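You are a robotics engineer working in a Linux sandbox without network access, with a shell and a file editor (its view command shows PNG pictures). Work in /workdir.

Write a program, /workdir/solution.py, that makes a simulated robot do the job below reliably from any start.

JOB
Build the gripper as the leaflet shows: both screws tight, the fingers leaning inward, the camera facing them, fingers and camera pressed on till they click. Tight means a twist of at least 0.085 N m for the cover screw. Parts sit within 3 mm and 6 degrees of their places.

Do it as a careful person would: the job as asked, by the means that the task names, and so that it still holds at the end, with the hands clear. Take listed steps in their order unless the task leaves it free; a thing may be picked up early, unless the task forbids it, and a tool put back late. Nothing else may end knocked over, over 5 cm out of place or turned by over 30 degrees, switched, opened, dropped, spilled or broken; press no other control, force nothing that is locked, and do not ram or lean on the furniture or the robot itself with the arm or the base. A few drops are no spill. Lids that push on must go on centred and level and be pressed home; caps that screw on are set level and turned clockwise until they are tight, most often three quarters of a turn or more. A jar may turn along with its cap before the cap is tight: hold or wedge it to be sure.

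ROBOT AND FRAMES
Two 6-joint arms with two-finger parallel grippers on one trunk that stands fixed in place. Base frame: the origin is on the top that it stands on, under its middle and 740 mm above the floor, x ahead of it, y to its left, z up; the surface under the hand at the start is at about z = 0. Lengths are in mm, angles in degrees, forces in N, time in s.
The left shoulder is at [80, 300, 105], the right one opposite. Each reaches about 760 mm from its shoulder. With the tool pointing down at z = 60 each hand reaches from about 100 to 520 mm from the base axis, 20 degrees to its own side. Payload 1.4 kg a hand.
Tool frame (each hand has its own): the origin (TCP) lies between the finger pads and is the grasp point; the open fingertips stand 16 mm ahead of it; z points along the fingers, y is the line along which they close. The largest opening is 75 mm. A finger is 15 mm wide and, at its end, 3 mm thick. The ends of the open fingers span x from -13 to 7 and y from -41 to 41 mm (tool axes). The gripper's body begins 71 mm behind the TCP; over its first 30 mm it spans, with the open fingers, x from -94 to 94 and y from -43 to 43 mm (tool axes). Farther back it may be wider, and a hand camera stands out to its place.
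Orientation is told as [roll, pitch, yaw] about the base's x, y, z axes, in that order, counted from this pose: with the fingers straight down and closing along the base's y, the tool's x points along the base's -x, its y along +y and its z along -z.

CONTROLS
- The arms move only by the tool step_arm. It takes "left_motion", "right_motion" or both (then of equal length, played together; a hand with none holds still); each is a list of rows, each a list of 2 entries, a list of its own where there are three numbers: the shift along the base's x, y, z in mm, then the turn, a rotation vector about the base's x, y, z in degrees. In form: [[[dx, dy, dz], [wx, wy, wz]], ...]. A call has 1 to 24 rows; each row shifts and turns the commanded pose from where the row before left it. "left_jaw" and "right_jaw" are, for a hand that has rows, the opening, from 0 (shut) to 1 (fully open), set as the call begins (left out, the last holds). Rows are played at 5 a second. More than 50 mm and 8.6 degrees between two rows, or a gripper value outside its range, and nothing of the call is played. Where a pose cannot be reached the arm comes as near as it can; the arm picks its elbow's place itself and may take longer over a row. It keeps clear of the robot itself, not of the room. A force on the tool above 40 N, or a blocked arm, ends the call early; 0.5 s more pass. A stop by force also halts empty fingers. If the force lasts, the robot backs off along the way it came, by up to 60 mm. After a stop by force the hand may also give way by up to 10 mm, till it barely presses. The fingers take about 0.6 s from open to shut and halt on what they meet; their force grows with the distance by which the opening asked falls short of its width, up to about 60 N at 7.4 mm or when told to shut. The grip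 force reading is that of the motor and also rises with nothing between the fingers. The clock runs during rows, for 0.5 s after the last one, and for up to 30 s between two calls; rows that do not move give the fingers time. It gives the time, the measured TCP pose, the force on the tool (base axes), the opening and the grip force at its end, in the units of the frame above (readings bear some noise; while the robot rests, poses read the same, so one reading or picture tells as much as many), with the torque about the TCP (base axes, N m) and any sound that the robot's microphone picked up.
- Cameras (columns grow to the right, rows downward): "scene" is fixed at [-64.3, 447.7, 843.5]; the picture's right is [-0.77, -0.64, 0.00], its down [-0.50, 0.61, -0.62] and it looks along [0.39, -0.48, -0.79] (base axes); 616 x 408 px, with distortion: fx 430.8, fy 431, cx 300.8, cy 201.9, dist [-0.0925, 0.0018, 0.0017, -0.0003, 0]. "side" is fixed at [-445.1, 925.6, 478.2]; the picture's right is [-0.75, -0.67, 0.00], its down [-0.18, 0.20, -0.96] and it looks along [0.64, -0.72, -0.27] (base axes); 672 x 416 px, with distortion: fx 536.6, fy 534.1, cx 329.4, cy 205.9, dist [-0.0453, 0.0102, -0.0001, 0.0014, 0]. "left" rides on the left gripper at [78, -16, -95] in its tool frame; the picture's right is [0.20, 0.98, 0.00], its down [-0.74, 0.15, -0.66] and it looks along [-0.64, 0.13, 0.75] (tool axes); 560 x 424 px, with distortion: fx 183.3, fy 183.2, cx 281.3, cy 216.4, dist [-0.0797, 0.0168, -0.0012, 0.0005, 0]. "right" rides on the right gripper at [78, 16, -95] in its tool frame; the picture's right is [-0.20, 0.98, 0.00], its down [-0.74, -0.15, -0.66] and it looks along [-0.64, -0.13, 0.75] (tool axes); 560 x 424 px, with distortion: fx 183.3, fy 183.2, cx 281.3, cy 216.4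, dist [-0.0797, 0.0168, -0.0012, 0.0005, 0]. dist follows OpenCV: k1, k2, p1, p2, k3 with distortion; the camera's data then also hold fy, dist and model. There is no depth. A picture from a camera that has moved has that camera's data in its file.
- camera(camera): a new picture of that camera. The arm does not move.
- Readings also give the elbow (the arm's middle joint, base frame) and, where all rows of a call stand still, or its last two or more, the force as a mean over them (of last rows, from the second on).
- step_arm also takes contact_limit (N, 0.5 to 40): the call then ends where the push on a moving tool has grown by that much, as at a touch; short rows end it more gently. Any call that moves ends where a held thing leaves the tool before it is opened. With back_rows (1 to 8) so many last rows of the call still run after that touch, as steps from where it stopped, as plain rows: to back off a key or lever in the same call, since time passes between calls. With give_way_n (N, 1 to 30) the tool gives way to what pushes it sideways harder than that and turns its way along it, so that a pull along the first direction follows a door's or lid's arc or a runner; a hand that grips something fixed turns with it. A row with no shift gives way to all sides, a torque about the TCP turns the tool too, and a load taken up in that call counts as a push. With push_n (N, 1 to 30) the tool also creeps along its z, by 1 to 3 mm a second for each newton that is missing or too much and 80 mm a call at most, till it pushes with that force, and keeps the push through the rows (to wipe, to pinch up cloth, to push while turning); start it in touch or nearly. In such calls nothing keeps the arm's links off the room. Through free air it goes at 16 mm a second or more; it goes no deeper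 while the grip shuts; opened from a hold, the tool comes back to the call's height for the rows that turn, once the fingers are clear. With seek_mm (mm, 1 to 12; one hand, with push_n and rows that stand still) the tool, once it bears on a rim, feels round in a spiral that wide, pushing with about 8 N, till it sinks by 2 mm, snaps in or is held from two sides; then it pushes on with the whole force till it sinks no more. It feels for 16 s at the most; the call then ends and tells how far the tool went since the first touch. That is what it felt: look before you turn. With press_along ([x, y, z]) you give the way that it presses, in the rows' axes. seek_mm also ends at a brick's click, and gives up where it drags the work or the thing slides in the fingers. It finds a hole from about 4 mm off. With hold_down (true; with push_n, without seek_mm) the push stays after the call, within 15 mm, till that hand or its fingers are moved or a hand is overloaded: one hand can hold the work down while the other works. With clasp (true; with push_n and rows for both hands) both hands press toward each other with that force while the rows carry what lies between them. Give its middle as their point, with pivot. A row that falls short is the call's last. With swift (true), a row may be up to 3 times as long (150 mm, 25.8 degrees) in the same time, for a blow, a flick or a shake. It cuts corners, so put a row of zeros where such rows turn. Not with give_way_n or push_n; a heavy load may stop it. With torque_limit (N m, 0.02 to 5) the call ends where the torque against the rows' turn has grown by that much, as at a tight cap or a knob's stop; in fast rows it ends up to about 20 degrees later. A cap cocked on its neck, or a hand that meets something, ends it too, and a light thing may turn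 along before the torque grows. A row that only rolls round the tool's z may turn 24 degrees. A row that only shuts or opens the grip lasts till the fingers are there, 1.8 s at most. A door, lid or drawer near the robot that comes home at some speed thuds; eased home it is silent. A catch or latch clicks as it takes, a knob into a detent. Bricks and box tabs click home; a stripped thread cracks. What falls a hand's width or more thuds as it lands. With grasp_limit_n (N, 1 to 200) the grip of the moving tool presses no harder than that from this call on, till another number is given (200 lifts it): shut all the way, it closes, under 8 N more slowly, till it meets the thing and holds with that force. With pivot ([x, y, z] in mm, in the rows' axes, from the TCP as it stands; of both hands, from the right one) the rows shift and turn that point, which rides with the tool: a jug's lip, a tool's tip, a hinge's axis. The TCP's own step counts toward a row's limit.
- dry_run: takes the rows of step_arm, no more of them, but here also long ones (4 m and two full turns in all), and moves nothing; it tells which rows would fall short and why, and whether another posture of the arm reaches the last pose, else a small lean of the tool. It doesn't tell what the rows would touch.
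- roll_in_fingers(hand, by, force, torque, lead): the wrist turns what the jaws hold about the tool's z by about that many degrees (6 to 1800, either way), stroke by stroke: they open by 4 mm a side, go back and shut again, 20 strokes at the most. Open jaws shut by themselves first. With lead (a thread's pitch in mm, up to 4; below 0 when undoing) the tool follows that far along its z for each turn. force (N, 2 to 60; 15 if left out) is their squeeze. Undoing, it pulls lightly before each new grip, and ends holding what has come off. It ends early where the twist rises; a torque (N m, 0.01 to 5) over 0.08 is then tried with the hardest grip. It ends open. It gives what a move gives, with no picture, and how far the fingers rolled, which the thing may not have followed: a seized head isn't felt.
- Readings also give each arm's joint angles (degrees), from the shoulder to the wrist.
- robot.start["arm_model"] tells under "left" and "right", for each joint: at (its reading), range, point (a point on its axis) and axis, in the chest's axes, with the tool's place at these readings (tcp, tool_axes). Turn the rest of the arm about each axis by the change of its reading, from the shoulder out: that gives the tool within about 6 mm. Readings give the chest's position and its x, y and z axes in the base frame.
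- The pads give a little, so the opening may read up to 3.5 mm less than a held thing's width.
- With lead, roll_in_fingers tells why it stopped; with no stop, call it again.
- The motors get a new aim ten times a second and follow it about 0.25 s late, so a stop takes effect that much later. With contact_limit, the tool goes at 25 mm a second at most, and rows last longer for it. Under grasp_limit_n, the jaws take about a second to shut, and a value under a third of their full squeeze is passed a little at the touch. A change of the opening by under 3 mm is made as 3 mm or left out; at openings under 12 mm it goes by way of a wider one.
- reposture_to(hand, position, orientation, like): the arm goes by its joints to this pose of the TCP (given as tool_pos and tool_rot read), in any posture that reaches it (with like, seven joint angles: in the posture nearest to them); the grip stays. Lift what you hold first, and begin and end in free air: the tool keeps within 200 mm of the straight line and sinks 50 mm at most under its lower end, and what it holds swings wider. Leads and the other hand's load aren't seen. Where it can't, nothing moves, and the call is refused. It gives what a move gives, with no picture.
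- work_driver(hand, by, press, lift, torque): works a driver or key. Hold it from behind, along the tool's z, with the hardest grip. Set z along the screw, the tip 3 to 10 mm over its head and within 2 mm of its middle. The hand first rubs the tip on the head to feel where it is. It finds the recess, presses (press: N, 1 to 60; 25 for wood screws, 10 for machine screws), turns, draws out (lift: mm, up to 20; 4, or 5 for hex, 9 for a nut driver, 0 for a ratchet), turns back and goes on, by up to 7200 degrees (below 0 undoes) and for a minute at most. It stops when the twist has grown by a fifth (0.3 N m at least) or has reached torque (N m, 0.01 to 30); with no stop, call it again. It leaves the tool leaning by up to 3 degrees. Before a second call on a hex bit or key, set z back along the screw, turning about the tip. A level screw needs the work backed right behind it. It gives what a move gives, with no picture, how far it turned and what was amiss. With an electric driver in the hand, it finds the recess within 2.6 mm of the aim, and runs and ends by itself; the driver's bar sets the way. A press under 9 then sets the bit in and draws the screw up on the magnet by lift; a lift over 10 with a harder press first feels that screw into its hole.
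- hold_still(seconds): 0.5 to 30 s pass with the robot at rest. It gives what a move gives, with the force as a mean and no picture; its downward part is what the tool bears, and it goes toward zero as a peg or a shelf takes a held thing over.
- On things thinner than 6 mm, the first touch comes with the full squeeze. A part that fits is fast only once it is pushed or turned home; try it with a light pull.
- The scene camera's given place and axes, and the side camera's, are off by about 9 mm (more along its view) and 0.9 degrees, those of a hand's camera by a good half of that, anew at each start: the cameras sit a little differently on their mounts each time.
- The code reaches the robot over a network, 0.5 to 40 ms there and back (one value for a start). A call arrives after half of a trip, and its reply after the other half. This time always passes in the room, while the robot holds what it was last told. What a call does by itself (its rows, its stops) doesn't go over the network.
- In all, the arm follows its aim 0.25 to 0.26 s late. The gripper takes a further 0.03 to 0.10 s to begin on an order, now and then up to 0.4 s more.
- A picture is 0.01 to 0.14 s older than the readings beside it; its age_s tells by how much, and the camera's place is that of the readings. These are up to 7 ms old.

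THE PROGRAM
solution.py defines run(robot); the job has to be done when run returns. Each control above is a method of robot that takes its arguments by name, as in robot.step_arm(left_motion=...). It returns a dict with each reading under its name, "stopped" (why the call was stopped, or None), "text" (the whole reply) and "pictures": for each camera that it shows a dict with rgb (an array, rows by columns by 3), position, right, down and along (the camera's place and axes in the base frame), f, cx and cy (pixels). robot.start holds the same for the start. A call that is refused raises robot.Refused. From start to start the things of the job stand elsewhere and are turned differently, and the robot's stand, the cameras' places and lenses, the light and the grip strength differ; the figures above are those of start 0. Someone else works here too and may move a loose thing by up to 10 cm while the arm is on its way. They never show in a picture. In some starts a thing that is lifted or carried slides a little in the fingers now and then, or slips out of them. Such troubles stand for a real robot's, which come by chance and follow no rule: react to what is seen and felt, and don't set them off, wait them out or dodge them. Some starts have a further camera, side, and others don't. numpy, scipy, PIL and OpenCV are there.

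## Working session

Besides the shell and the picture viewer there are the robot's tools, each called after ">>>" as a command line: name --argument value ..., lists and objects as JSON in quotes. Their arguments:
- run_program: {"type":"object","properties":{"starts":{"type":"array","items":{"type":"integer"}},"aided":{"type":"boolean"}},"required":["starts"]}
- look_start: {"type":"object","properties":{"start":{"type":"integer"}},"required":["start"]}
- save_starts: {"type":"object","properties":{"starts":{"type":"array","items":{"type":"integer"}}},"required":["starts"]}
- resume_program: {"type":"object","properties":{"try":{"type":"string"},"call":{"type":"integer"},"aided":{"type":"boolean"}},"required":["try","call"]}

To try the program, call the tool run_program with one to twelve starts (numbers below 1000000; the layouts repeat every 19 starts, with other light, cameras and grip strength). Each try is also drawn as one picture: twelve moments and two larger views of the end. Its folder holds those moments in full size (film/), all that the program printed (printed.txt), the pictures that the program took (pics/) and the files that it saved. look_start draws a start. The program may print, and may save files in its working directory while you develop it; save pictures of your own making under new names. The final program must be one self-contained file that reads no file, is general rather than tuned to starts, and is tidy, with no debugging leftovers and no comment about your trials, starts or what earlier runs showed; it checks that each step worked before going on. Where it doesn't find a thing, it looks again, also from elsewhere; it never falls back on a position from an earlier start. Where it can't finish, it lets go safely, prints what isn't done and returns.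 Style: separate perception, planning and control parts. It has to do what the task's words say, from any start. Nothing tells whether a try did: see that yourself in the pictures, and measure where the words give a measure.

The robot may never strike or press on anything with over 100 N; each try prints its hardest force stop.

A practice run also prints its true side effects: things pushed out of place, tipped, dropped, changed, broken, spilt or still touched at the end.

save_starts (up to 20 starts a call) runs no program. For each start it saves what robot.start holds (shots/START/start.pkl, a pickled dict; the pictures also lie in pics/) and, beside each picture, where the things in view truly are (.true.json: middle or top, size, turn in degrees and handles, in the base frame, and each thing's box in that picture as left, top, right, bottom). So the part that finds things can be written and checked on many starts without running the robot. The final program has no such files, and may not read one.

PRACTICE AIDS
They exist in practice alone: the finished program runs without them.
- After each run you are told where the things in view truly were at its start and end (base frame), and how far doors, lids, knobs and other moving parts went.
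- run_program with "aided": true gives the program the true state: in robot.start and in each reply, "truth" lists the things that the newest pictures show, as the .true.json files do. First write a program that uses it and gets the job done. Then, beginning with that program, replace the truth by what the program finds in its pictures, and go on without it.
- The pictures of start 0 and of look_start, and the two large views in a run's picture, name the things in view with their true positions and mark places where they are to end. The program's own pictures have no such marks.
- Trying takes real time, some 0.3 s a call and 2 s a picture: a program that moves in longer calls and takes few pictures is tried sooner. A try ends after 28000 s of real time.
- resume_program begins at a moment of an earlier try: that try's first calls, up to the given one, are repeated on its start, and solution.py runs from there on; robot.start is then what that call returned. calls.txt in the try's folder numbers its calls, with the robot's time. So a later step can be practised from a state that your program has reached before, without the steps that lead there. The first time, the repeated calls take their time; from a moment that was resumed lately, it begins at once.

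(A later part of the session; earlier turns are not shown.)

View /tmp/m0.png

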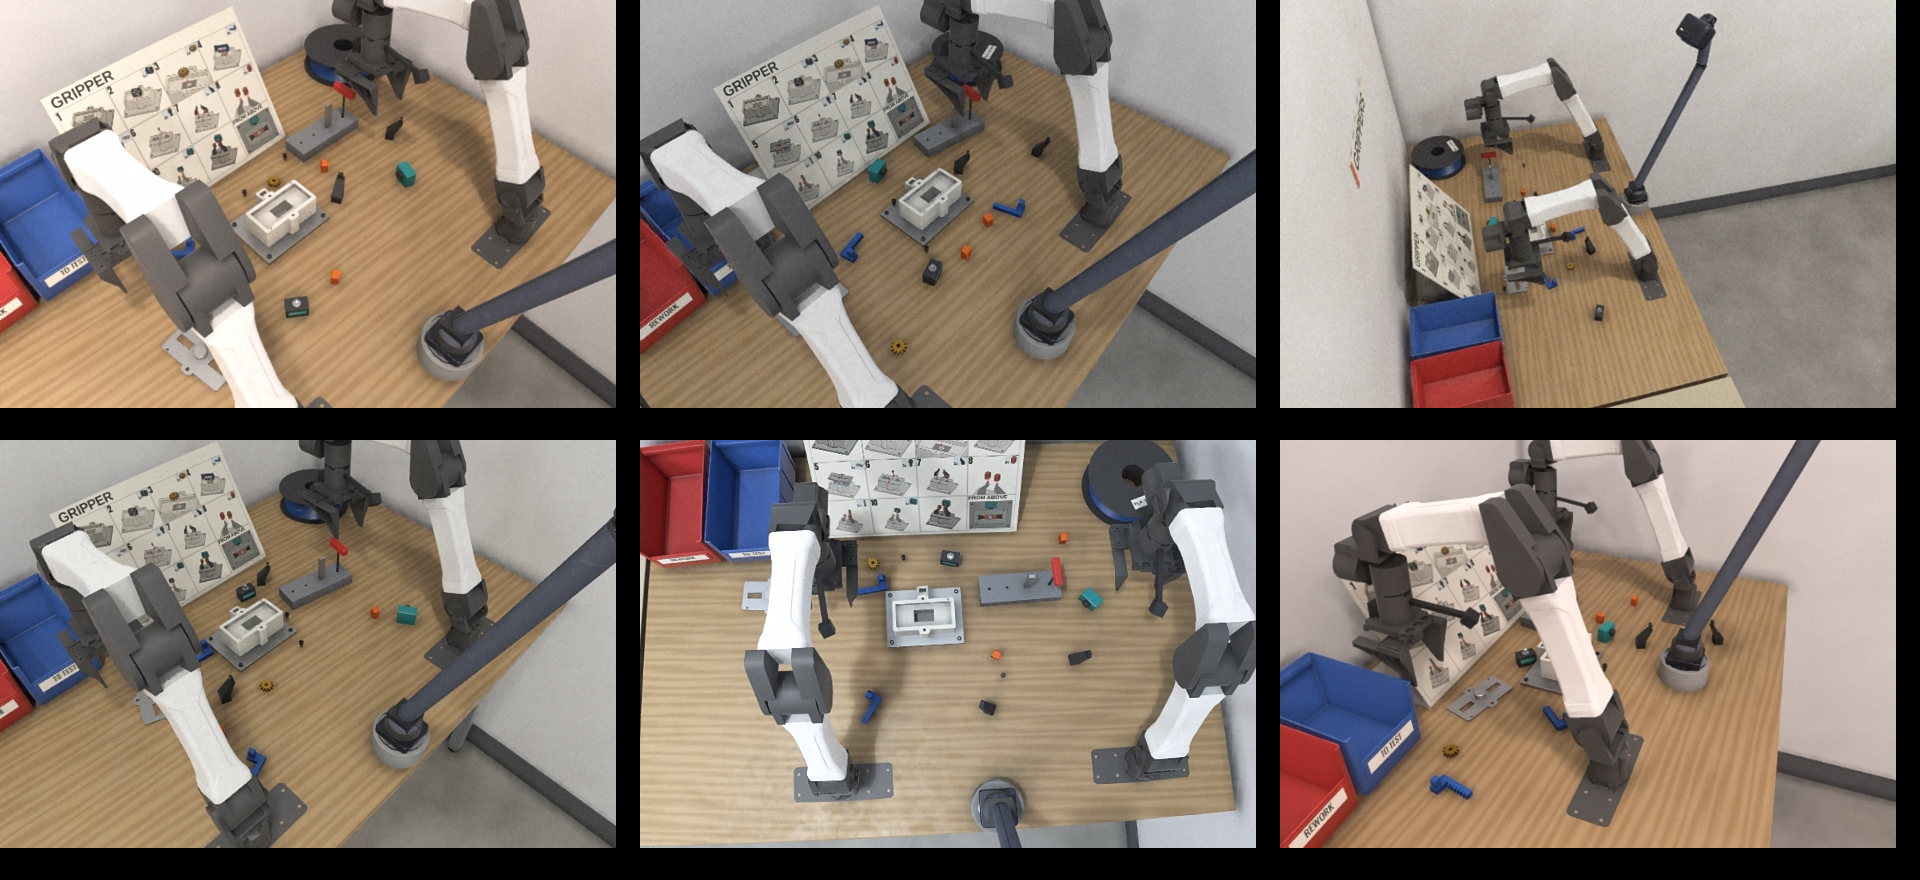

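View /tmp/m1.png

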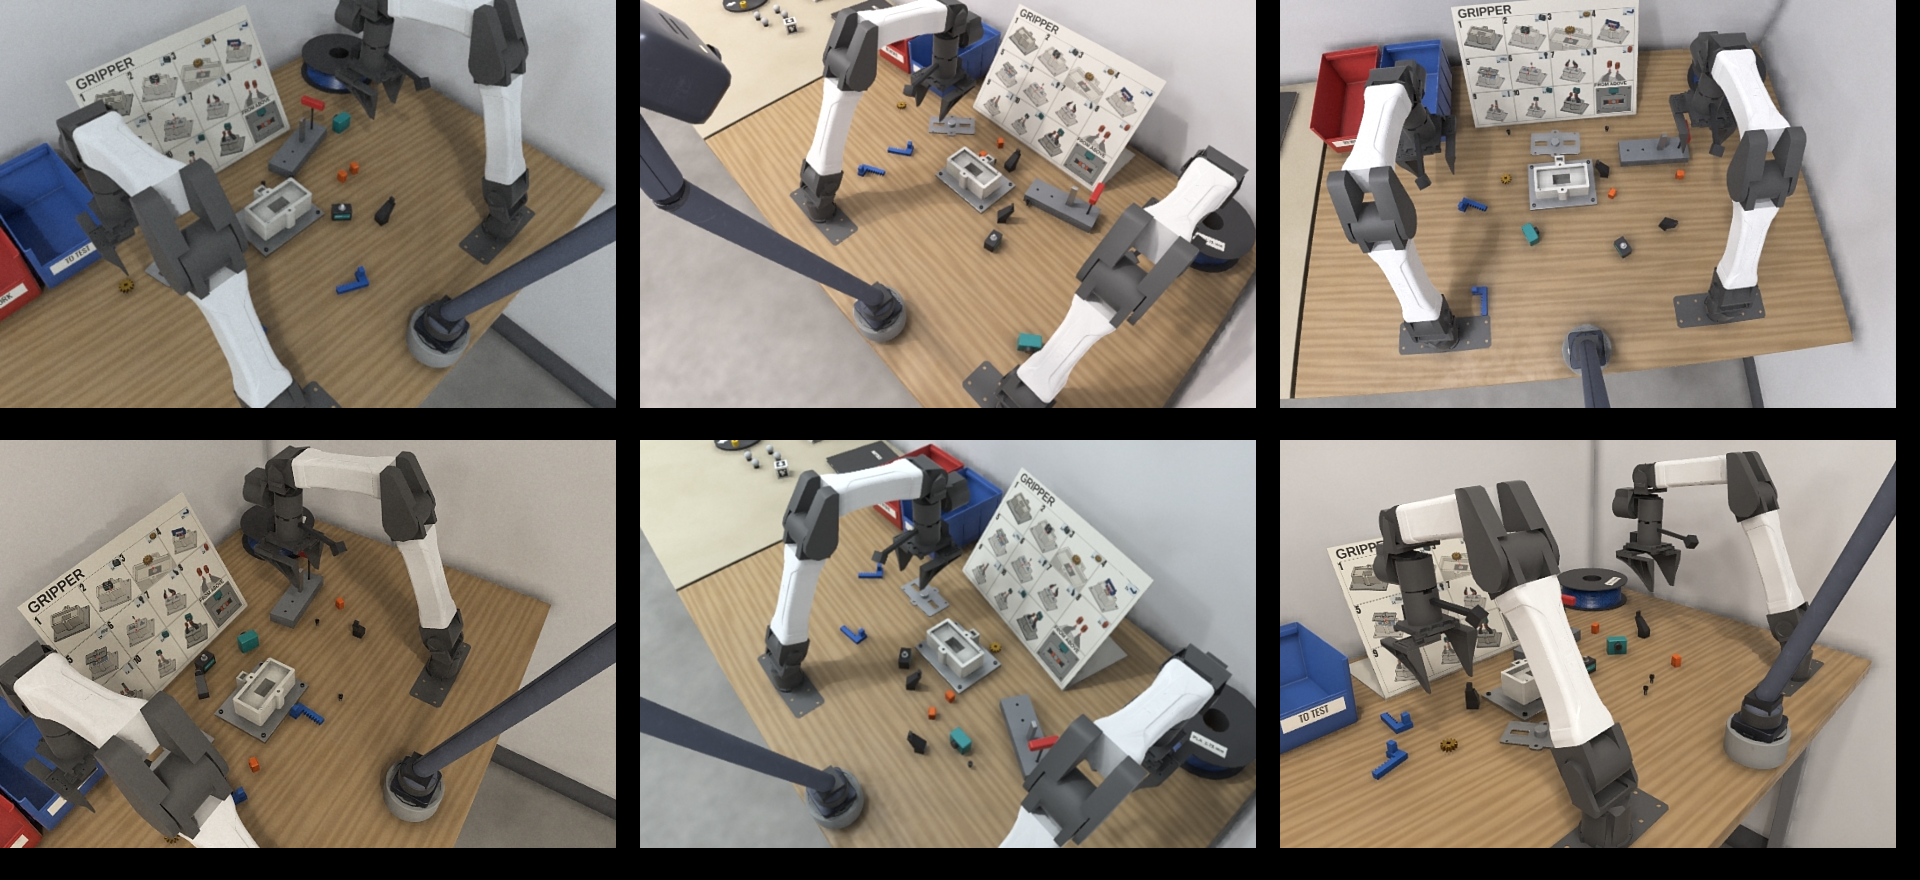

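View /tmp/m2.png

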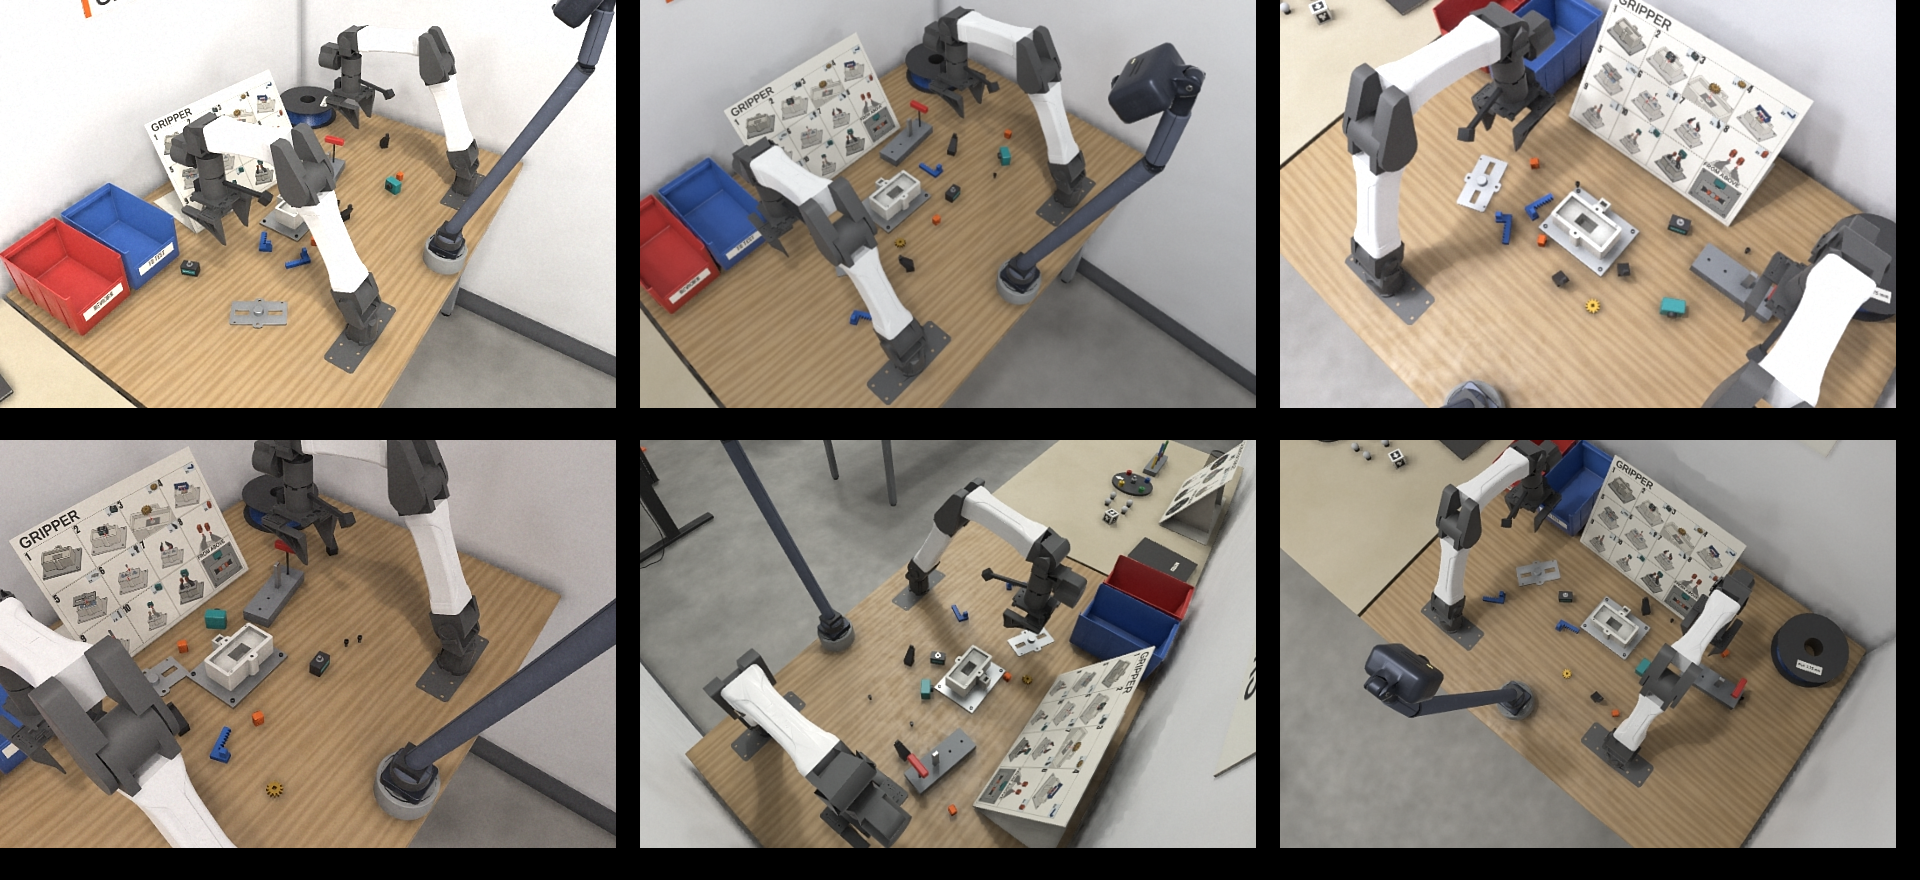

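```bash
cd /workdir; cat > solution.py <<'E'
import numpy as np, os, sys, time, pickle
from scipy.spatial.transform import Rotation as Rot
R0=np.diag([-1.,1,-1])
def pose(r,h):
    return np.array(r[h+'_tool_pos']), Rot.from_euler('xyz',r[h+'_tool_rot'],degrees=True).as_matrix()@R0
def run(robot):
    print(os.getcwd(), sys.version)
    print([a for a in dir(robot) if not a.startswith('_')])
    r=robot.start
    print(r.get('truth'))
    def go(h,p,rpy,**k):
        nonlocal r
        p0,Ra=pose(r,h)
        Rb=Rot.from_euler('xyz',rpy,degrees=True).as_matrix()@R0
        w=Rot.from_matrix(Rb@Ra.T).as_rotvec(degrees=True); d=np.array(p)-p0
        n=int(max(2,np.ceil(np.linalg.norm(d)/30),np.ceil(np.linalg.norm(w)/7)))
        r=robot.step_arm(**{h+'_motion':[[list(d/n),list(w/n)]]*n},**k)
        print(r['text']); print(list(r['pictures']), [k for k in r if k not in ('text','pictures')])
    go('left',[380,250,260],[0,-35,-20])
    c=robot.camera(camera='left'); print(c['text'])
    go('left',[440,100,230],[0,-35,0])
    c=robot.camera(camera='left')
    go('left',[440,-30,230],[0,-35,0])
    c=robot.camera(camera='left')
    c=robot.camera(camera='scene')
E
```

```text
(no output)
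```

>>> run_program --starts '[0]' --aided true

```text
start 0: the program ran to its end; ended at 5 s after 7 calls; force stops 0; side effects: none; picture: runs/002_start0/film.png
truly, at the start (base frame, mm): gripper motor middle [380.0, 358.0, 19.0], turned -7.0 degrees; drive pinion middle [140.0, 89.0, 5.0], turned -9.0 degrees; toothed slide middle [242.0, 30.0, 14.0], turned -165.0 degrees; toothed slide middle [410.0, 124.0, 14.0], turned -12.0 degrees; slotted cover middle [281.0, 237.0, 8.0], turned 162.0 degrees; fingertip middle [450.0, 7.0, 12.0], turned -83.0 degrees; fingertip middle [496.0, -232.0, 12.0], turned 116.0 degrees; camera post middle [389.0, -215.0, 47.0], turned -98.0 degrees; cover screw middle [368.0, -25.0, 17.0], turned -172.0 degrees; cover screw middle [327.0, -348.0, 9.0], turned 89.0 degrees; gripper finger middle [407.0, 221.0, 30.0], turned 158.0 degrees; gripper finger middle [252.0, -217.0, 30.0], turned 128.0 degrees; wrist camera middle [122.0, -187.0, 17.0], turned -36.0 degrees; t-handle hex key middle [382.0, -260.0, 57.0], turned -98.0 degrees; tool holder middle [391.0, -200.0, 13.0], turned -98.0 degrees; parts bin middle [605.0, 370.0, 63.0], turned -90.0 degrees
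truly, at the end (base frame, mm): gripper motor middle [380.0, 358.0, 19.0], turned -7.0 degrees; drive pinion middle [140.0, 89.0, 5.0], turned -9.0 degrees; toothed slide middle [242.0, 30.0, 14.0], turned -165.0 degrees; toothed slide middle [410.0, 124.0, 14.0], turned -12.0 degrees; slotted cover middle [281.0, 237.0, 8.0], turned 162.0 degrees; fingertip middle [450.0, 7.0, 12.0], turned -83.0 degrees; fingertip middle [496.0, -232.0, 12.0], turned 116.0 degrees; camera post middle [389.0, -215.0, 47.0], turned -98.0 degrees; cover screw middle [368.0, -25.0, 17.0], turned -172.0 degrees; cover screw middle [327.0, -348.0, 9.0], turned 89.0 degrees; gripper finger middle [407.0, 221.0, 30.0], turned 158.0 degrees; gripper finger middle [252.0, -217.0, 30.0], turned 128.0 degrees; wrist camera middle [122.0, -187.0, 17.0], turned -36.0 degrees; t-handle hex key middle [382.0, -260.0, 57.0], turned -98.0 degrees; tool holder middle [391.0, -200.0, 13.0], turned -98.0 degrees; leaflet middle [619.0, 20.0, 133.0], turned -90.0 degrees
th']
taken
time_s: 3.6
left_tool_pos: [440.8, 99.8, 233.1]
left_tool_rot: [-0.3, -35.6, -0.4]
left_contact_force: [-1.9, 2.2, -1.8]
left_moment: [-0.03, -0.03, -0.05]
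left_opening: 74.9
left_grip_force: 0.0
left_joint angles: [31.9, 19.4, 0.0, 60.4, 68.8, 107.5, 26.4]
left_elbow: [151.1, 243.0, 354.0]
right_tool_pos: [398.3, -295.3, 129.0]
right_tool_rot: [0.7, 0.0, 0.0]
right_contact_force: [0.4, -0.8, -0.4]
right_moment: [-0.05, 0.0, -0.03]
right_opening: 74.9
right_grip_force: 0.0
right_joint angles: [0.4, 25.0, 0.0, 73.1, 81.9, 89.3, 0.4]
right_elbow: [192.1, -299.1, 343.9]
left joints allow a turn about the tool's z of: [150.0, -90.0]
chest position: [-0.0, 0.1, 104.8]
chest axes: [[1.0, 0.0, 0.0], [0.0, 1.0, 0.0], [0.0, 0.0, 1.0]]
[] ['stopped', 'time_s', 'left_tool_pos', 'left_tool_rot', 'left_contact_force', 'left_moment', 'left_opening', 'left_grip_force', 'left_joint angles', 'left_elbow', 'right_tool_pos', 'right_tool_rot', 'right_contact_force', 'right_moment', 'right_opening', 'right_grip_force', 'right_joint angles', 'right_elbow', "left joints allow a turn about the tool's z of", 'chest position', 'chest axes', 'truth']
time_s: 5.0
left_tool_pos: [446.0, 6.2, 233.8]
left_tool_rot: [-1.8, -36.8, 0.9]
left_contact_force: [-1.9, 1.8, -2.0]
left_moment: [-0.1, -0.11, -0.02]
left_opening: 74.9
left_grip_force: 0.0
left_joint angles: [42.0, 43.2, 0.0, 21.2, 85.7, 112.6, 36.2]
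left_elbow: [208.9, 165.8, 297.0]
left hand out of reach, approached as far as the arm can: row 4 (row 4: joint 4 at its end (1 is at the shoulder); short by 16.0 mm and 0.0 degrees)
right_tool_pos: [398.3, -295.3, 129.0]
right_tool_rot: [0.7, 0.0, 0.0]
right_contact_force: [0.1, -0.4, -0.4]
right_moment: [-0.05, -0.01, 0.02]
right_opening: 74.9
right_grip_force: 0.1
right_joint angles: [0.4, 25.0, 0.0, 73.1, 81.9, 89.3, 0.4]
right_elbow: [192.1, -299.1, 343.9]
left joints allow a turn about the tool's z of: [0.0, -80.0]
chest position: [-0.0, 0.1, 104.8]
chest axes: [[1.0, 0.0, 0.0], [0.0, 1.0, 0.0], [0.0, 0.0, 1.0]]
[] ['stopped', 'time_s', 'left_tool_pos', 'left_tool_rot', 'left_contact_force', 'left_moment', 'left_opening', 'left_grip_force', 'left_joint angles', 'left_elbow', 'left hand out of reach, approached as far as the arm can', 'right_tool_pos', 'right_tool_rot', 'right_contact_force', 'right_moment', 'right_opening', 'right_grip_force', 'right_joint angles', 'right_elbow', "left joints allow a turn about the tool's z of", 'chest position', 'chest axes', 'truth']
```

>>> look_start --start 5

```text
time_s: 0.0
left_tool_pos: [398.4, 296.6, 116.9]
left_tool_rot: [-0.3, 0.6, 0.0]
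left_contact_force: [0.3, -0.1, -0.2]
left_moment: [0.02, -0.03, 0.02]
left_opening: 74.9
left_grip_force: 0.1
left_joint angles: [0.4, 25.3, 0.0, 75.5, 79.8, 89.7, 0.4]
left_elbow: [193.1, 299.0, 343.8]
right_tool_pos: [398.3, -296.5, 121.7]
right_tool_rot: [0.3, 1.1, 0.0]
right_contact_force: [0.2, -0.1, 0.0]
right_moment: [0.03, -0.01, 0.0]
right_opening: 74.9
right_grip_force: 0.1
right_joint angles: [0.4, 25.9, 0.0, 73.6, 81.6, 89.7, 0.4]
right_elbow: [195.0, -298.9, 343.1]
chest position: [-0.1, 0.0, 105.0]
chest axes: [[1.0, 0.0, 0.0], [0.0, 1.0, 0.0], [0.0, 0.0, 1.0]]
pictures: runs/003_start5/pics/000_scene.png, runs/003_start5/pics/000_right.png, runs/003_start5/pics/000_left.png, runs/003_start5/pics/000_side.png
```

```bash
cd /workdir; ls -R runs/002_start0 | head -50; head -c 1500 runs/002_start0/printed.txt; cat runs/002_start0/calls.txt; python3 -c "
from PIL import Image
import glob
fs=sorted(glob.glob('runs/002_start0/pics/*left.png'));print(fs)
W=Image.new('RGB',(1120*2,848))
for i,f in enumerate(fs[-2:]): W.paste(Image.open(f).rotate(180).resize((1120,848),Image.LANCZOS),(1120*i,0))
W.save('/tmp/a.png')"
```

```text
runs/002_start0:
calls.txt
film
film.png
pics
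printed.txt
solution.py

runs/002_start0/film:
00_0s.png
01_0s.png
02_0s.png
03_5s.png
04_5s.png
05_5s.png
06_5s.png
07_5s.png
08_5s.png
09_5s.png
10_5s.png
11_5s.png

runs/002_start0/pics:
000_left.json
000_left.png
000_right.json
000_right.png
000_scene.json
000_scene.png
000_side.json
000_side.png
002_left.json
002_left.png
004_left.json
004_left.png
006_left.json
006_left.png
007_scene.json
007_scene.png
/workdir/runs/002_start0 3.13.15 (main, Aug  5 2026, 12:25:43) [GCC 15.3.0]
['Refused', 'start']
[{'name': 'gripper motor', 'centre': [380.0, 358.0, 19.0], 'size': [40.0, 24.0, 38.0], 'yaw': -7.0, 'tilt': 0, 'foot_top_z': [0.0, 38.0]}, {'name': 'drive pinion', 'centre': [140.0, 89.0, 5.0], 'size': [28.0, 28.0, 9.0], 'yaw': -9.0, 'tilt': 0, 'foot_top_z': [0.0, 9.0]}, {'name': 'toothed slide', 'centre': [242.0, 30.0, 14.0], 'size': [62.0, 32.0, 28.0], 'yaw': -165.0, 'tilt': 0, 'foot_top_z': [0.0, 28.0]}, {'name': 'toothed slide', 'centre': [410.0, 124.0, 14.0], 'size': [62.0, 32.0, 28.0], 'yaw': -12.0, 'tilt': 0, 'foot_top_z': [0.0, 28.0]}, {'name': 'slotted cover', 'centre': [281.0, 237.0, 8.0], 'size': [124.0, 80.0, 16.0], 'yaw': 162.0, 'tilt': 0, 'foot_top_z': [0.0, 16.0]}, {'name': 'fingertip', 'centre': [450.0, 7.0, 12.0], 'size': [14.0, 18.0, 23.0], 'yaw': -83.0, 'tilt': 0, 'foot_top_z': [0.0, 23.0]}, {'name': 'fingertip', 'centre': [496.0, -232.0, 12.0], 'size': [14.0, 18.0, 23.0], 'yaw': 116.0, 'tilt': 0, 'foot_top_z': [0.0, 23.0]}, {'name': 'camera post', 'centre': [389.0, -215.0, 47.0], 'size': [14.0, 8.0, 85.0], 'yaw': -98.0, 'tilt': 0, 'foot_top_z': [4.0, 89.0]}, {'name': 'cover screw', 'centre': [368.0, -25.0, 17.0], 'size': [10.0, 10.0, 18.0], 'yaw': -172.0, 'tilt': 0, 'foot_top_z': [8.0, 26.0]}, {'name': 'cover screw', 'centre': [327.0, -348.0, 9.0], 'size':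 [10.0, 10.0, 18.0], 'yaw': 89.0, 'tilt': 0, 'foot_top_z': [0.0, 18.0]}, {'name': 'gripper finger', 'centre1 1.9 s step_arm
2 1.9 s camera
3 3.6 s step_arm
4 3.6 s camera
5 5.0 s step_arm
6 5.0 s camera
7 5.0 s camera
['runs/002_start0/pics/000_left.png', 'runs/002_start0/pics/002_left.png', 'runs/002_start0/pics/004_left.png', 'runs/002_start0/pics/006_left.png']
```

View /tmp/a.png

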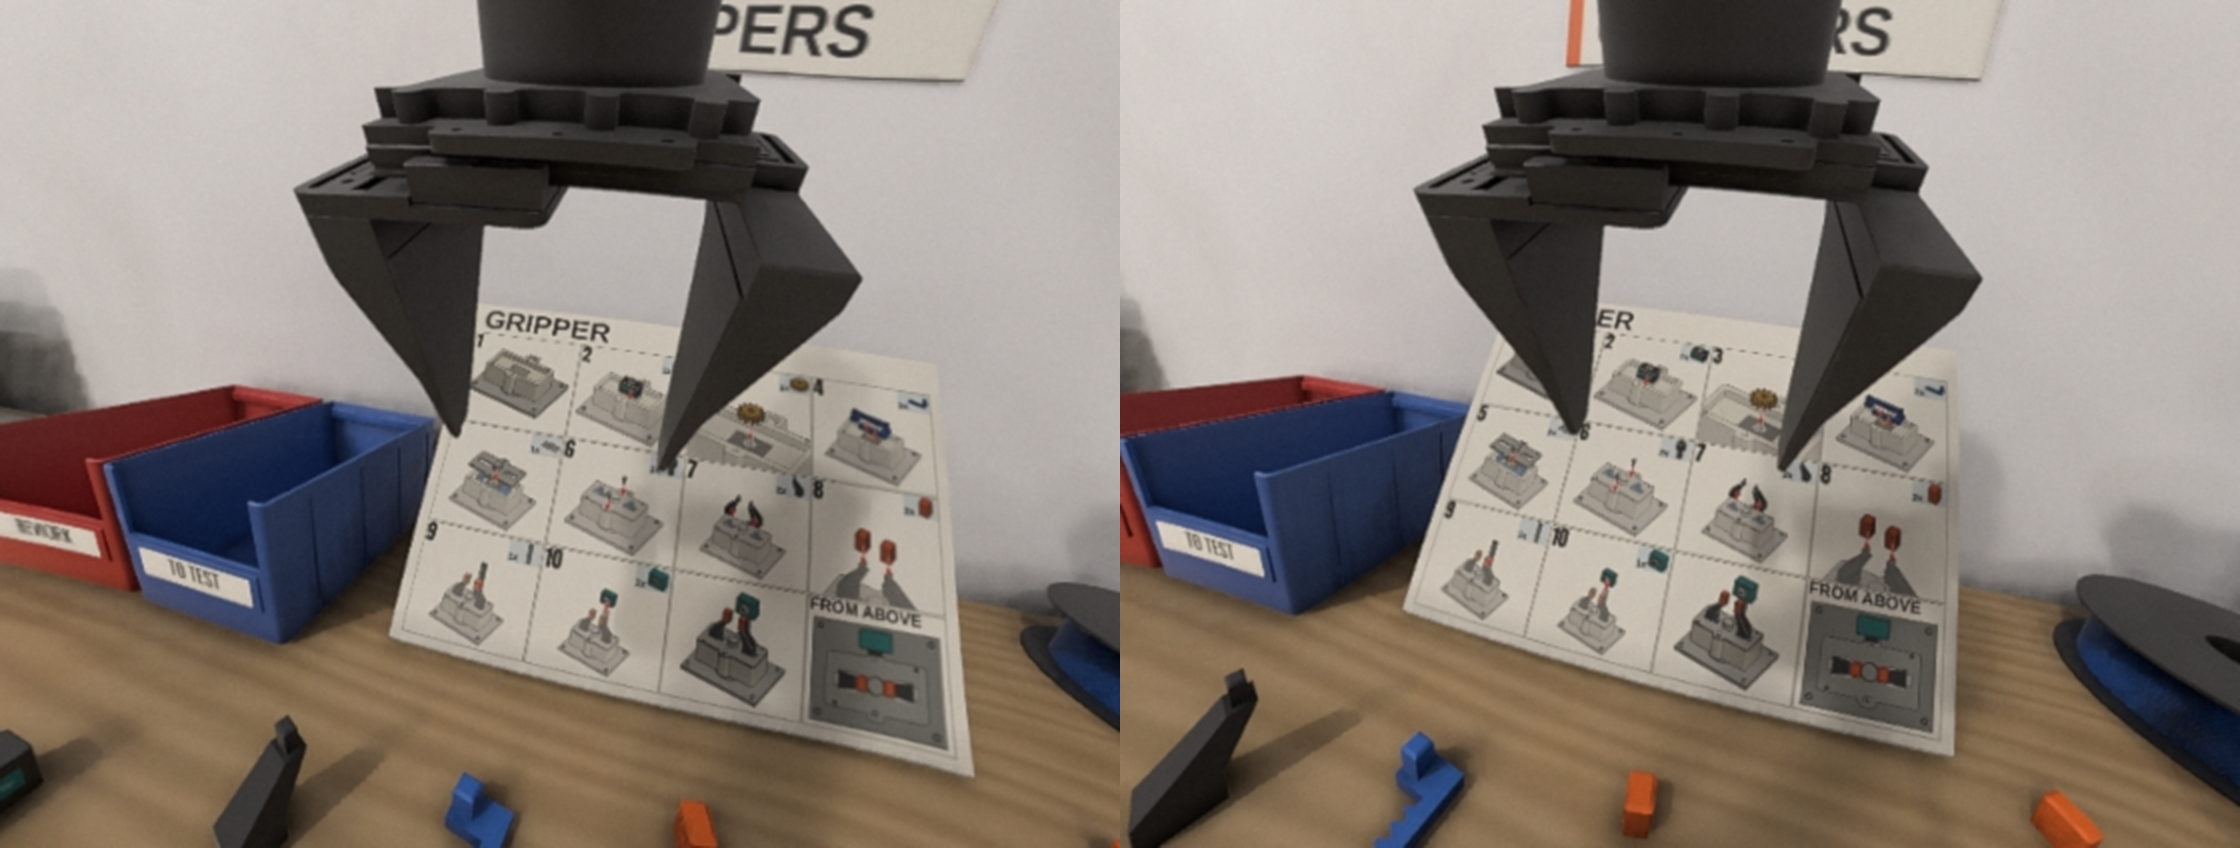

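View /workdir/runs/002_start0/film.png

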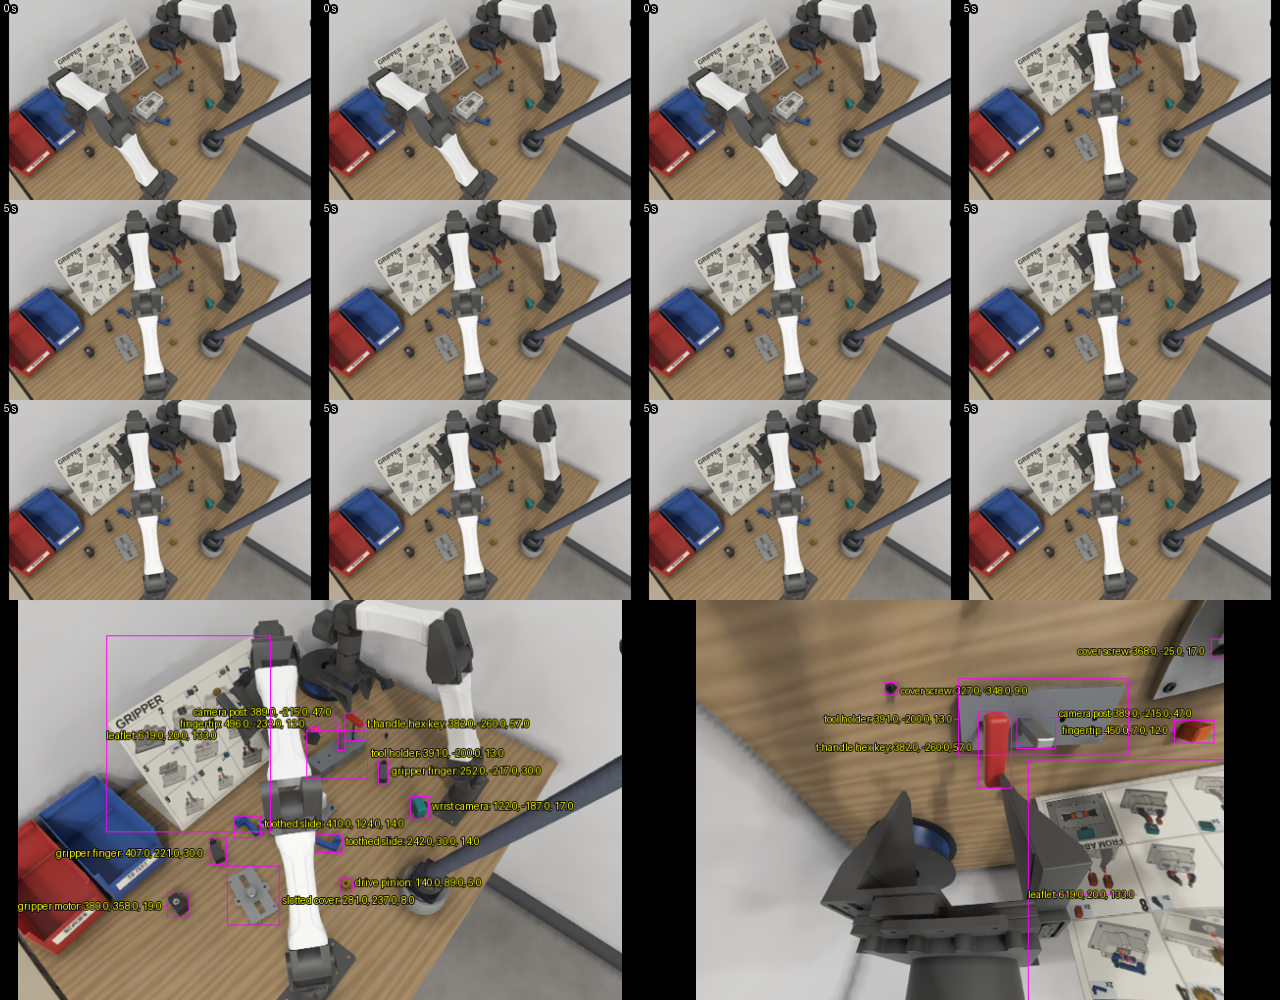

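```bash
mkdir -p /workdir/dev; cd /workdir/dev; cat > lib0.py <<'E'
import numpy as np, pickle, cv2
from scipy.spatial.transform import Rotation as Rot
R0=np.diag([-1.,1,-1])
def T_(R=None,p=None):
    T=np.eye(4)
    if R is not None: T[:3,:3]=R
    if p is not None: T[:3,3]=p
    return T
def rv(w): return cv2.Rodrigues(np.radians(np.asarray(w,float)))[0]
def logr(R): return Rot.from_matrix(R).as_rotvec(degrees=True)
def rpy(a): return Rot.from_euler('xyz',a,degrees=True).as_matrix()@R0
def pose(r,h): return T_(rpy(r[h+'_tool_rot']),r[h+'_tool_pos'])
def campose(p):
    R=np.array([p['right'],p['down'],p['along']]).T
    u,_,v=np.linalg.svd(R)
    return T_(u@v,p['position'])
inv=np.linalg.inv
class Kin:
    def __init__(s,start,h):
        m=start['arm_model'][h]; k=[0,1,3,4,5,6]
        c=np.array(start['chest position'])
        s.at=np.array(m['at'])[k]; s.rng=np.array(m['range'])[k]
        s.pt=np.array(m['point'])[k]+c; s.ax=np.array(m['axis'])[k]; s.ax/=np.linalg.norm(s.ax,axis=1)[:,None]
        u,_,v=np.linalg.svd(np.array(m['tool_axes']).T)
        s.T0=T_(u@v,np.array(m['tcp'])+c)
    def fk(s,q,full=False):
        T=np.eye(4); P=[];A=[]
        for i in range(6):
            P.append(T[:3,:3]@s.pt[i]+T[:3,3]);A.append(T[:3,:3]@s.ax[i])
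            R=rv(s.ax[i]*(q[i]-s.at[i])); T=T@T_(R,s.pt[i]-R@s.pt[i])
        T=T@s.T0
        return (T,np.array(P),np.array(A)) if full else T
    def ik(s,T,q=None):
        q=s.at.copy() if q is None else np.array(q,float)
        for it in range(40):
            Tc,P,A=s.fk(q,True)
            e=np.r_[T[:3,3]-Tc[:3,3],np.radians(logr(T[:3,:3]@Tc[:3,:3].T))*200]
            if np.abs(e).max()<.02: break
            J=np.vstack([np.cross(A,Tc[:3,3]-P).T,A.T*200])
            d=np.degrees(np.linalg.solve(J.T@J+25*np.eye(6),J.T@e))
            q+=d*min(1,25/np.abs(d).max())
        ok=np.abs(e).max()<.5
        return q,(min((q-s.rng[:,0]).min(),(s.rng[:,1]-q).min()) if ok else -99)
class Bot:
    def __init__(s,robot):
        s.robot=robot; s.r=robot.start; s.log=[]
        s.kin={h:Kin(robot.start,h) for h in('left','right')}
        s.X={h:inv(pose(s.r,h))@campose(s.r['pictures'][h]) for h in s.kin}
        s.cmd={h:pose(s.r,h) for h in s.kin}
    def q(s,h): return np.array(s.r[h+'_joint angles'])[[0,1,3,4,5,6]]
    def pose(s,h): return pose(s.r,h)
    def rows(s,A,B,v=35,w=8):
        d=B[:3,3]-A[:3,3]; r=logr(B[:3,:3]@A[:3,:3].T)
        n=int(max(1,np.ceil(np.linalg.norm(d)/v),np.ceil(np.linalg.norm(r)/w)))
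        return [[list(d/n),list(r/n)]]*n
    def go(s,h,T,v=35,w=8,frm=None,**k):
        rows=s.rows(s.pose(h) if frm is None else frm,T,v,w)
        while rows:
            s.r=s.robot.step_arm(**{h+'_motion':rows[:24]},**k); rows=rows[24:]
            if s.r['stopped']: print('STOP',s.r['stopped']);break
        s.cmd[h]=T
        return s.r
    def goq(s,h,T):
        "joint-space path"
        K=s.kin[h]; q0=s.q(h); q1,m=K.ik(T,q0)
        if m<0: q1,m=K.ik(T)
        if m<0: print('unreachable',T[:3,3].round(),q1.round(),m); return False
        n=int(np.abs(q1-q0).max()/4)+1
        Ts=[K.fk(q0+(q1-q0)*i/n) for i in range(n+1)]
        rows=[x for a,b in zip(Ts,Ts[1:]) for x in s.rows(a,b,45)]
        while rows:
            s.r=s.robot.step_arm(**{h+'_motion':rows[:24]}); rows=rows[24:]
            if s.r['stopped']: print('STOP',s.r['stopped']);return False
        return True
    def pic(s,h,tag=''):
        c=s.robot.camera(camera=h); p=c['pictures'][h]
        s.log.append(dict(tag=tag,cam=h,pic=p,r={k:v for k,v in s.r.items() if k not in('pictures','text')},truth=c.get('truth')))
        return p
    def save(s): pickle.dump(dict(log=s.log,start={k:v for k,v in s.robot.start.items()}),open('log.pkl','wb'))
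E
cat > ../solution.py <<'E'
import sys; sys.path.insert(0,'/workdir/dev')
from lib0 import *
def run(robot):
    b=Bot(robot)
    print({k:v for k,v in robot.start['pictures']['left'].items() if k!='rgb'})
    print(b.X)
    def rep(t):
        r=b.r; print(t,r['time_s'],r['left_tool_pos'],r['left_tool_rot'],r['left_contact_force'],r['left_joint angles'],r['left_opening'],r['left_grip_force'])
    Z=[[0,0,0],[0,0,0]]
    rep('start')
    for i in range(3):
        b.r=robot.step_arm(left_motion=[Z]); rep('zero')
    for d in ([1,0,0],[-1,0,0],[0,1,0],[0,-1,0],[0,0,1],[0,0,-1]):
        for i in range(8):
            b.r=robot.step_arm(left_motion=[[d,[0,0,0]]]); rep(d)
    for d in ([20,0,0],[-20,0,0],[0,20,0],[0,-20,0],[0,0,20],[0,0,-20]):
        b.r=robot.step_arm(left_motion=[[d,[0,0,0]]]); rep(d)
        b.r=robot.hold_still(seconds=1); rep('hold')
    for j in (0.5,0.2,0.1,0,1):
        b.r=robot.step_arm(left_motion=[Z],left_jaw=j); rep(j); b.pic('left','jaw')
    print(robot.dry_run(left_motion=[[[0,0,200],[0,0,0]]])['text'])
    b.save()
E
```

```text
(no output)
```

>>> run_program --starts '[0]'

```text
start 0: the program ran to its end; ended at 56 s after 74 calls; force stops 0; side effects: none; picture: runs/004_start0/film.png
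truly, at the start (base frame, mm): gripper motor middle [380.0, 358.0, 19.0], turned -7.0 degrees; drive pinion middle [140.0, 89.0, 5.0], turned -9.0 degrees; toothed slide middle [242.0, 30.0, 14.0], turned -165.0 degrees; toothed slide middle [410.0, 124.0, 14.0], turned -12.0 degrees; slotted cover middle [281.0, 237.0, 8.0], turned 162.0 degrees; fingertip middle [450.0, 7.0, 12.0], turned -83.0 degrees; fingertip middle [496.0, -232.0, 12.0], turned 116.0 degrees; camera post middle [389.0, -215.0, 47.0], turned -98.0 degrees; cover screw middle [368.0, -25.0, 17.0], turned -172.0 degrees; cover screw middle [327.0, -348.0, 9.0], turned 89.0 degrees; gripper finger middle [407.0, 221.0, 30.0], turned 158.0 degrees; gripper finger middle [252.0, -217.0, 30.0], turned 128.0 degrees; wrist camera middle [122.0, -187.0, 17.0], turned -36.0 degrees; t-handle hex key middle [382.0, -260.0, 57.0], turned -98.0 degrees; tool holder middle [391.0, -200.0, 13.0], turned -98.0 degrees; parts bin middle [605.0, 370.0, 63.0], turned -90.0 degrees
truly, at the end (base frame, mm): gripper motor middle [380.0, 358.0, 19.0], turned -7.0 degrees; drive pinion middle [140.0, 89.0, 5.0], turned -9.0 degrees; toothed slide middle [242.0, 30.0, 14.0], turned -165.0 degrees; toothed slide middle [410.0, 124.0, 14.0], turned -12.0 degrees; slotted cover middle [281.0, 237.0, 8.0], turned 162.0 degrees; fingertip middle [450.0, 7.0, 12.0], turned -83.0 degrees; fingertip middle [496.0, -232.0, 12.0], turned 116.0 degrees; camera post middle [389.0, -215.0, 47.0], turned -98.0 degrees; cover screw middle [368.0, -25.0, 17.0], turned -172.0 degrees; cover screw middle [327.0, -348.0, 9.0], turned 89.0 degrees; gripper finger middle [407.0, 221.0, 30.0], turned 158.0 degrees; gripper finger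 middle [252.0, -217.0, 30.0], turned 128.0 degrees; wrist camera middle [122.0, -187.0, 17.0], turned -36.0 degrees; t-handle hex key middle [382.0, -260.0, 57.0], turned -98.0 degrees; tool holder middle [391.0, -200.0, 13.0], turned -98.0 degrees; parts bin middle [605.0, 370.0, 63.0], turned -90.0 degrees
-0.3, 0.8, -0.1] [0.1, 0.3, 1.4] [0.4, 25.6, 0.0, 73.1, 82.1, 89.7, 0.3] 74.9 0.1
[0, 0, -1] 36.5 [398.0, 296.5, 125.2] [-0.3, 0.8, -0.1] [0.9, 0.0, 0.2] [0.4, 25.6, 0.0, 73.2, 82.0, 89.7, 0.3] 74.9 0.0
[0, 0, -1] 37.3 [398.1, 296.8, 125.0] [-0.3, 0.8, -0.1] [0.0, 1.2, 0.3] [0.4, 25.6, 0.0, 73.3, 81.9, 89.7, 0.3] 74.9 0.1
[20, 0, 0] 38.0 [416.2, 296.5, 124.2] [-0.3, 0.4, -0.1] [-2.5, -0.3, -1.4] [0.4, 29.9, 0.0, 67.0, 83.5, 89.7, 0.3] 74.9 0.0
hold 39.5 [416.6, 296.8, 124.2] [-0.3, 0.3, -0.1] [-1.9, 0.7, -0.7] [0.4, 29.9, 0.0, 67.0, 83.5, 89.7, 0.3] 74.9 0.0
[-20, 0, 0] 40.3 [398.0, 296.4, 121.6] [-0.3, 1.1, -0.1] [2.7, -0.6, 1.7] [0.4, 25.8, 0.0, 73.9, 81.4, 89.7, 0.3] 74.9 0.0
hold 41.8 [397.6, 296.7, 121.5] [-0.3, 1.2, -0.1] [1.5, 0.2, 0.6] [0.4, 25.8, 0.0, 73.9, 81.5, 89.7, 0.3] 74.9 0.0
[0, 20, 0] 42.5 [397.0, 316.5, 121.2] [-0.3, 1.3, 0.0] [-1.9, 0.2, -1.2] [-2.6, 25.8, 0.0, 73.9, 81.6, 89.7, -2.6] 74.9 0.0
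hold 44.0 [397.3, 316.5, 121.3] [-0.3, 1.2, 0.0] [0.6, -0.1, 0.4] [-2.6, 25.8, 0.0, 73.9, 81.5, 89.7, -2.6] 74.9 0.1
[0, -20, 0] 44.8 [396.9, 299.1, 122.5] [-0.3, 1.0, -0.1] [1.2, -0.4, 0.4] [0.0, 25.5, 0.0, 74.1, 81.5, 89.7, 0.0] 74.9 0.0
hold 46.3 [396.8, 299.0, 122.4] [-0.3, 1.1, -0.1] [0.9, -0.7, 0.7] [0.0, 25.5, 0.0, 74.1, 81.5, 89.7, -0.1] 74.9 0.0
[0, 0, 20] 47.0 [396.3, 300.1, 143.0] [-0.3, 0.6, 0.1] [-3.2, 0.4, -2.4] [-0.1, 25.6, 0.0, 69.2, 85.9, 89.7, -0.1] 74.9 0.1
hold 48.5 [396.8, 299.1, 143.9] [-0.3, 0.5, -0.1] [-2.3, 1.0, -0.7] [0.0, 25.5, 0.0, 69.0, 85.9, 89.7, 0.0] 74.9 0.1
[0, 0, -20] 49.3 [396.7, 298.3, 122.5] [-0.3, 1.1, -0.1] [1.8, 0.3, 0.3] [0.2, 25.5, 0.0, 74.0, 81.6, 89.7, 0.1] 74.9 0.1
hold 50.8 [396.4, 298.4, 122.4] [-0.3, 1.2, -0.1] [1.1, -0.9, 0.7] [0.2, 25.5, 0.0, 74.0, 81.6, 89.7, 0.1] 74.9 0.0
0.5 51.7 [396.7, 298.5, 122.8] [-0.3, 1.1, -0.1] [1.7, -0.3, 0.7] [0.1, 25.5, 0.0, 74.0, 81.6, 89.7, 0.0] 38.0 0.0
0.2 52.7 [396.5, 297.3, 122.6] [-0.2, 1.1, -0.1] [1.1, 0.5, 0.0] [0.3, 25.5, 0.0, 74.0, 81.6, 89.8, 0.2] 14.8 0.1
0.1 53.6 [396.0, 297.5, 122.4] [-0.2, 0.9, -0.1] [-0.2, 0.6, -0.4] [0.3, 25.2, 0.0, 74.5, 81.3, 89.8, 0.2] 8.0 0.1
0 54.6 [396.9, 296.9, 124.6] [-0.2, 0.6, -0.1] [2.0, 0.3, 0.1] [0.4, 25.1, 0.0, 74.1, 81.5, 89.8, 0.3] 0.0 45.9
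1 55.8 [396.6, 297.3, 124.4] [-0.2, 0.8, 0.0] [0.7, 0.0, 0.5] [0.3, 25.2, 0.0, 74.0, 81.6, 89.8, 0.3] 74.9 0.2
left hand would fall short: row 1 (row 1: joint 4 at its end (1 is at the shoulder); short by 172.0 mm and 0.0 degrees; no clear posture reaches the last pose from here)
```

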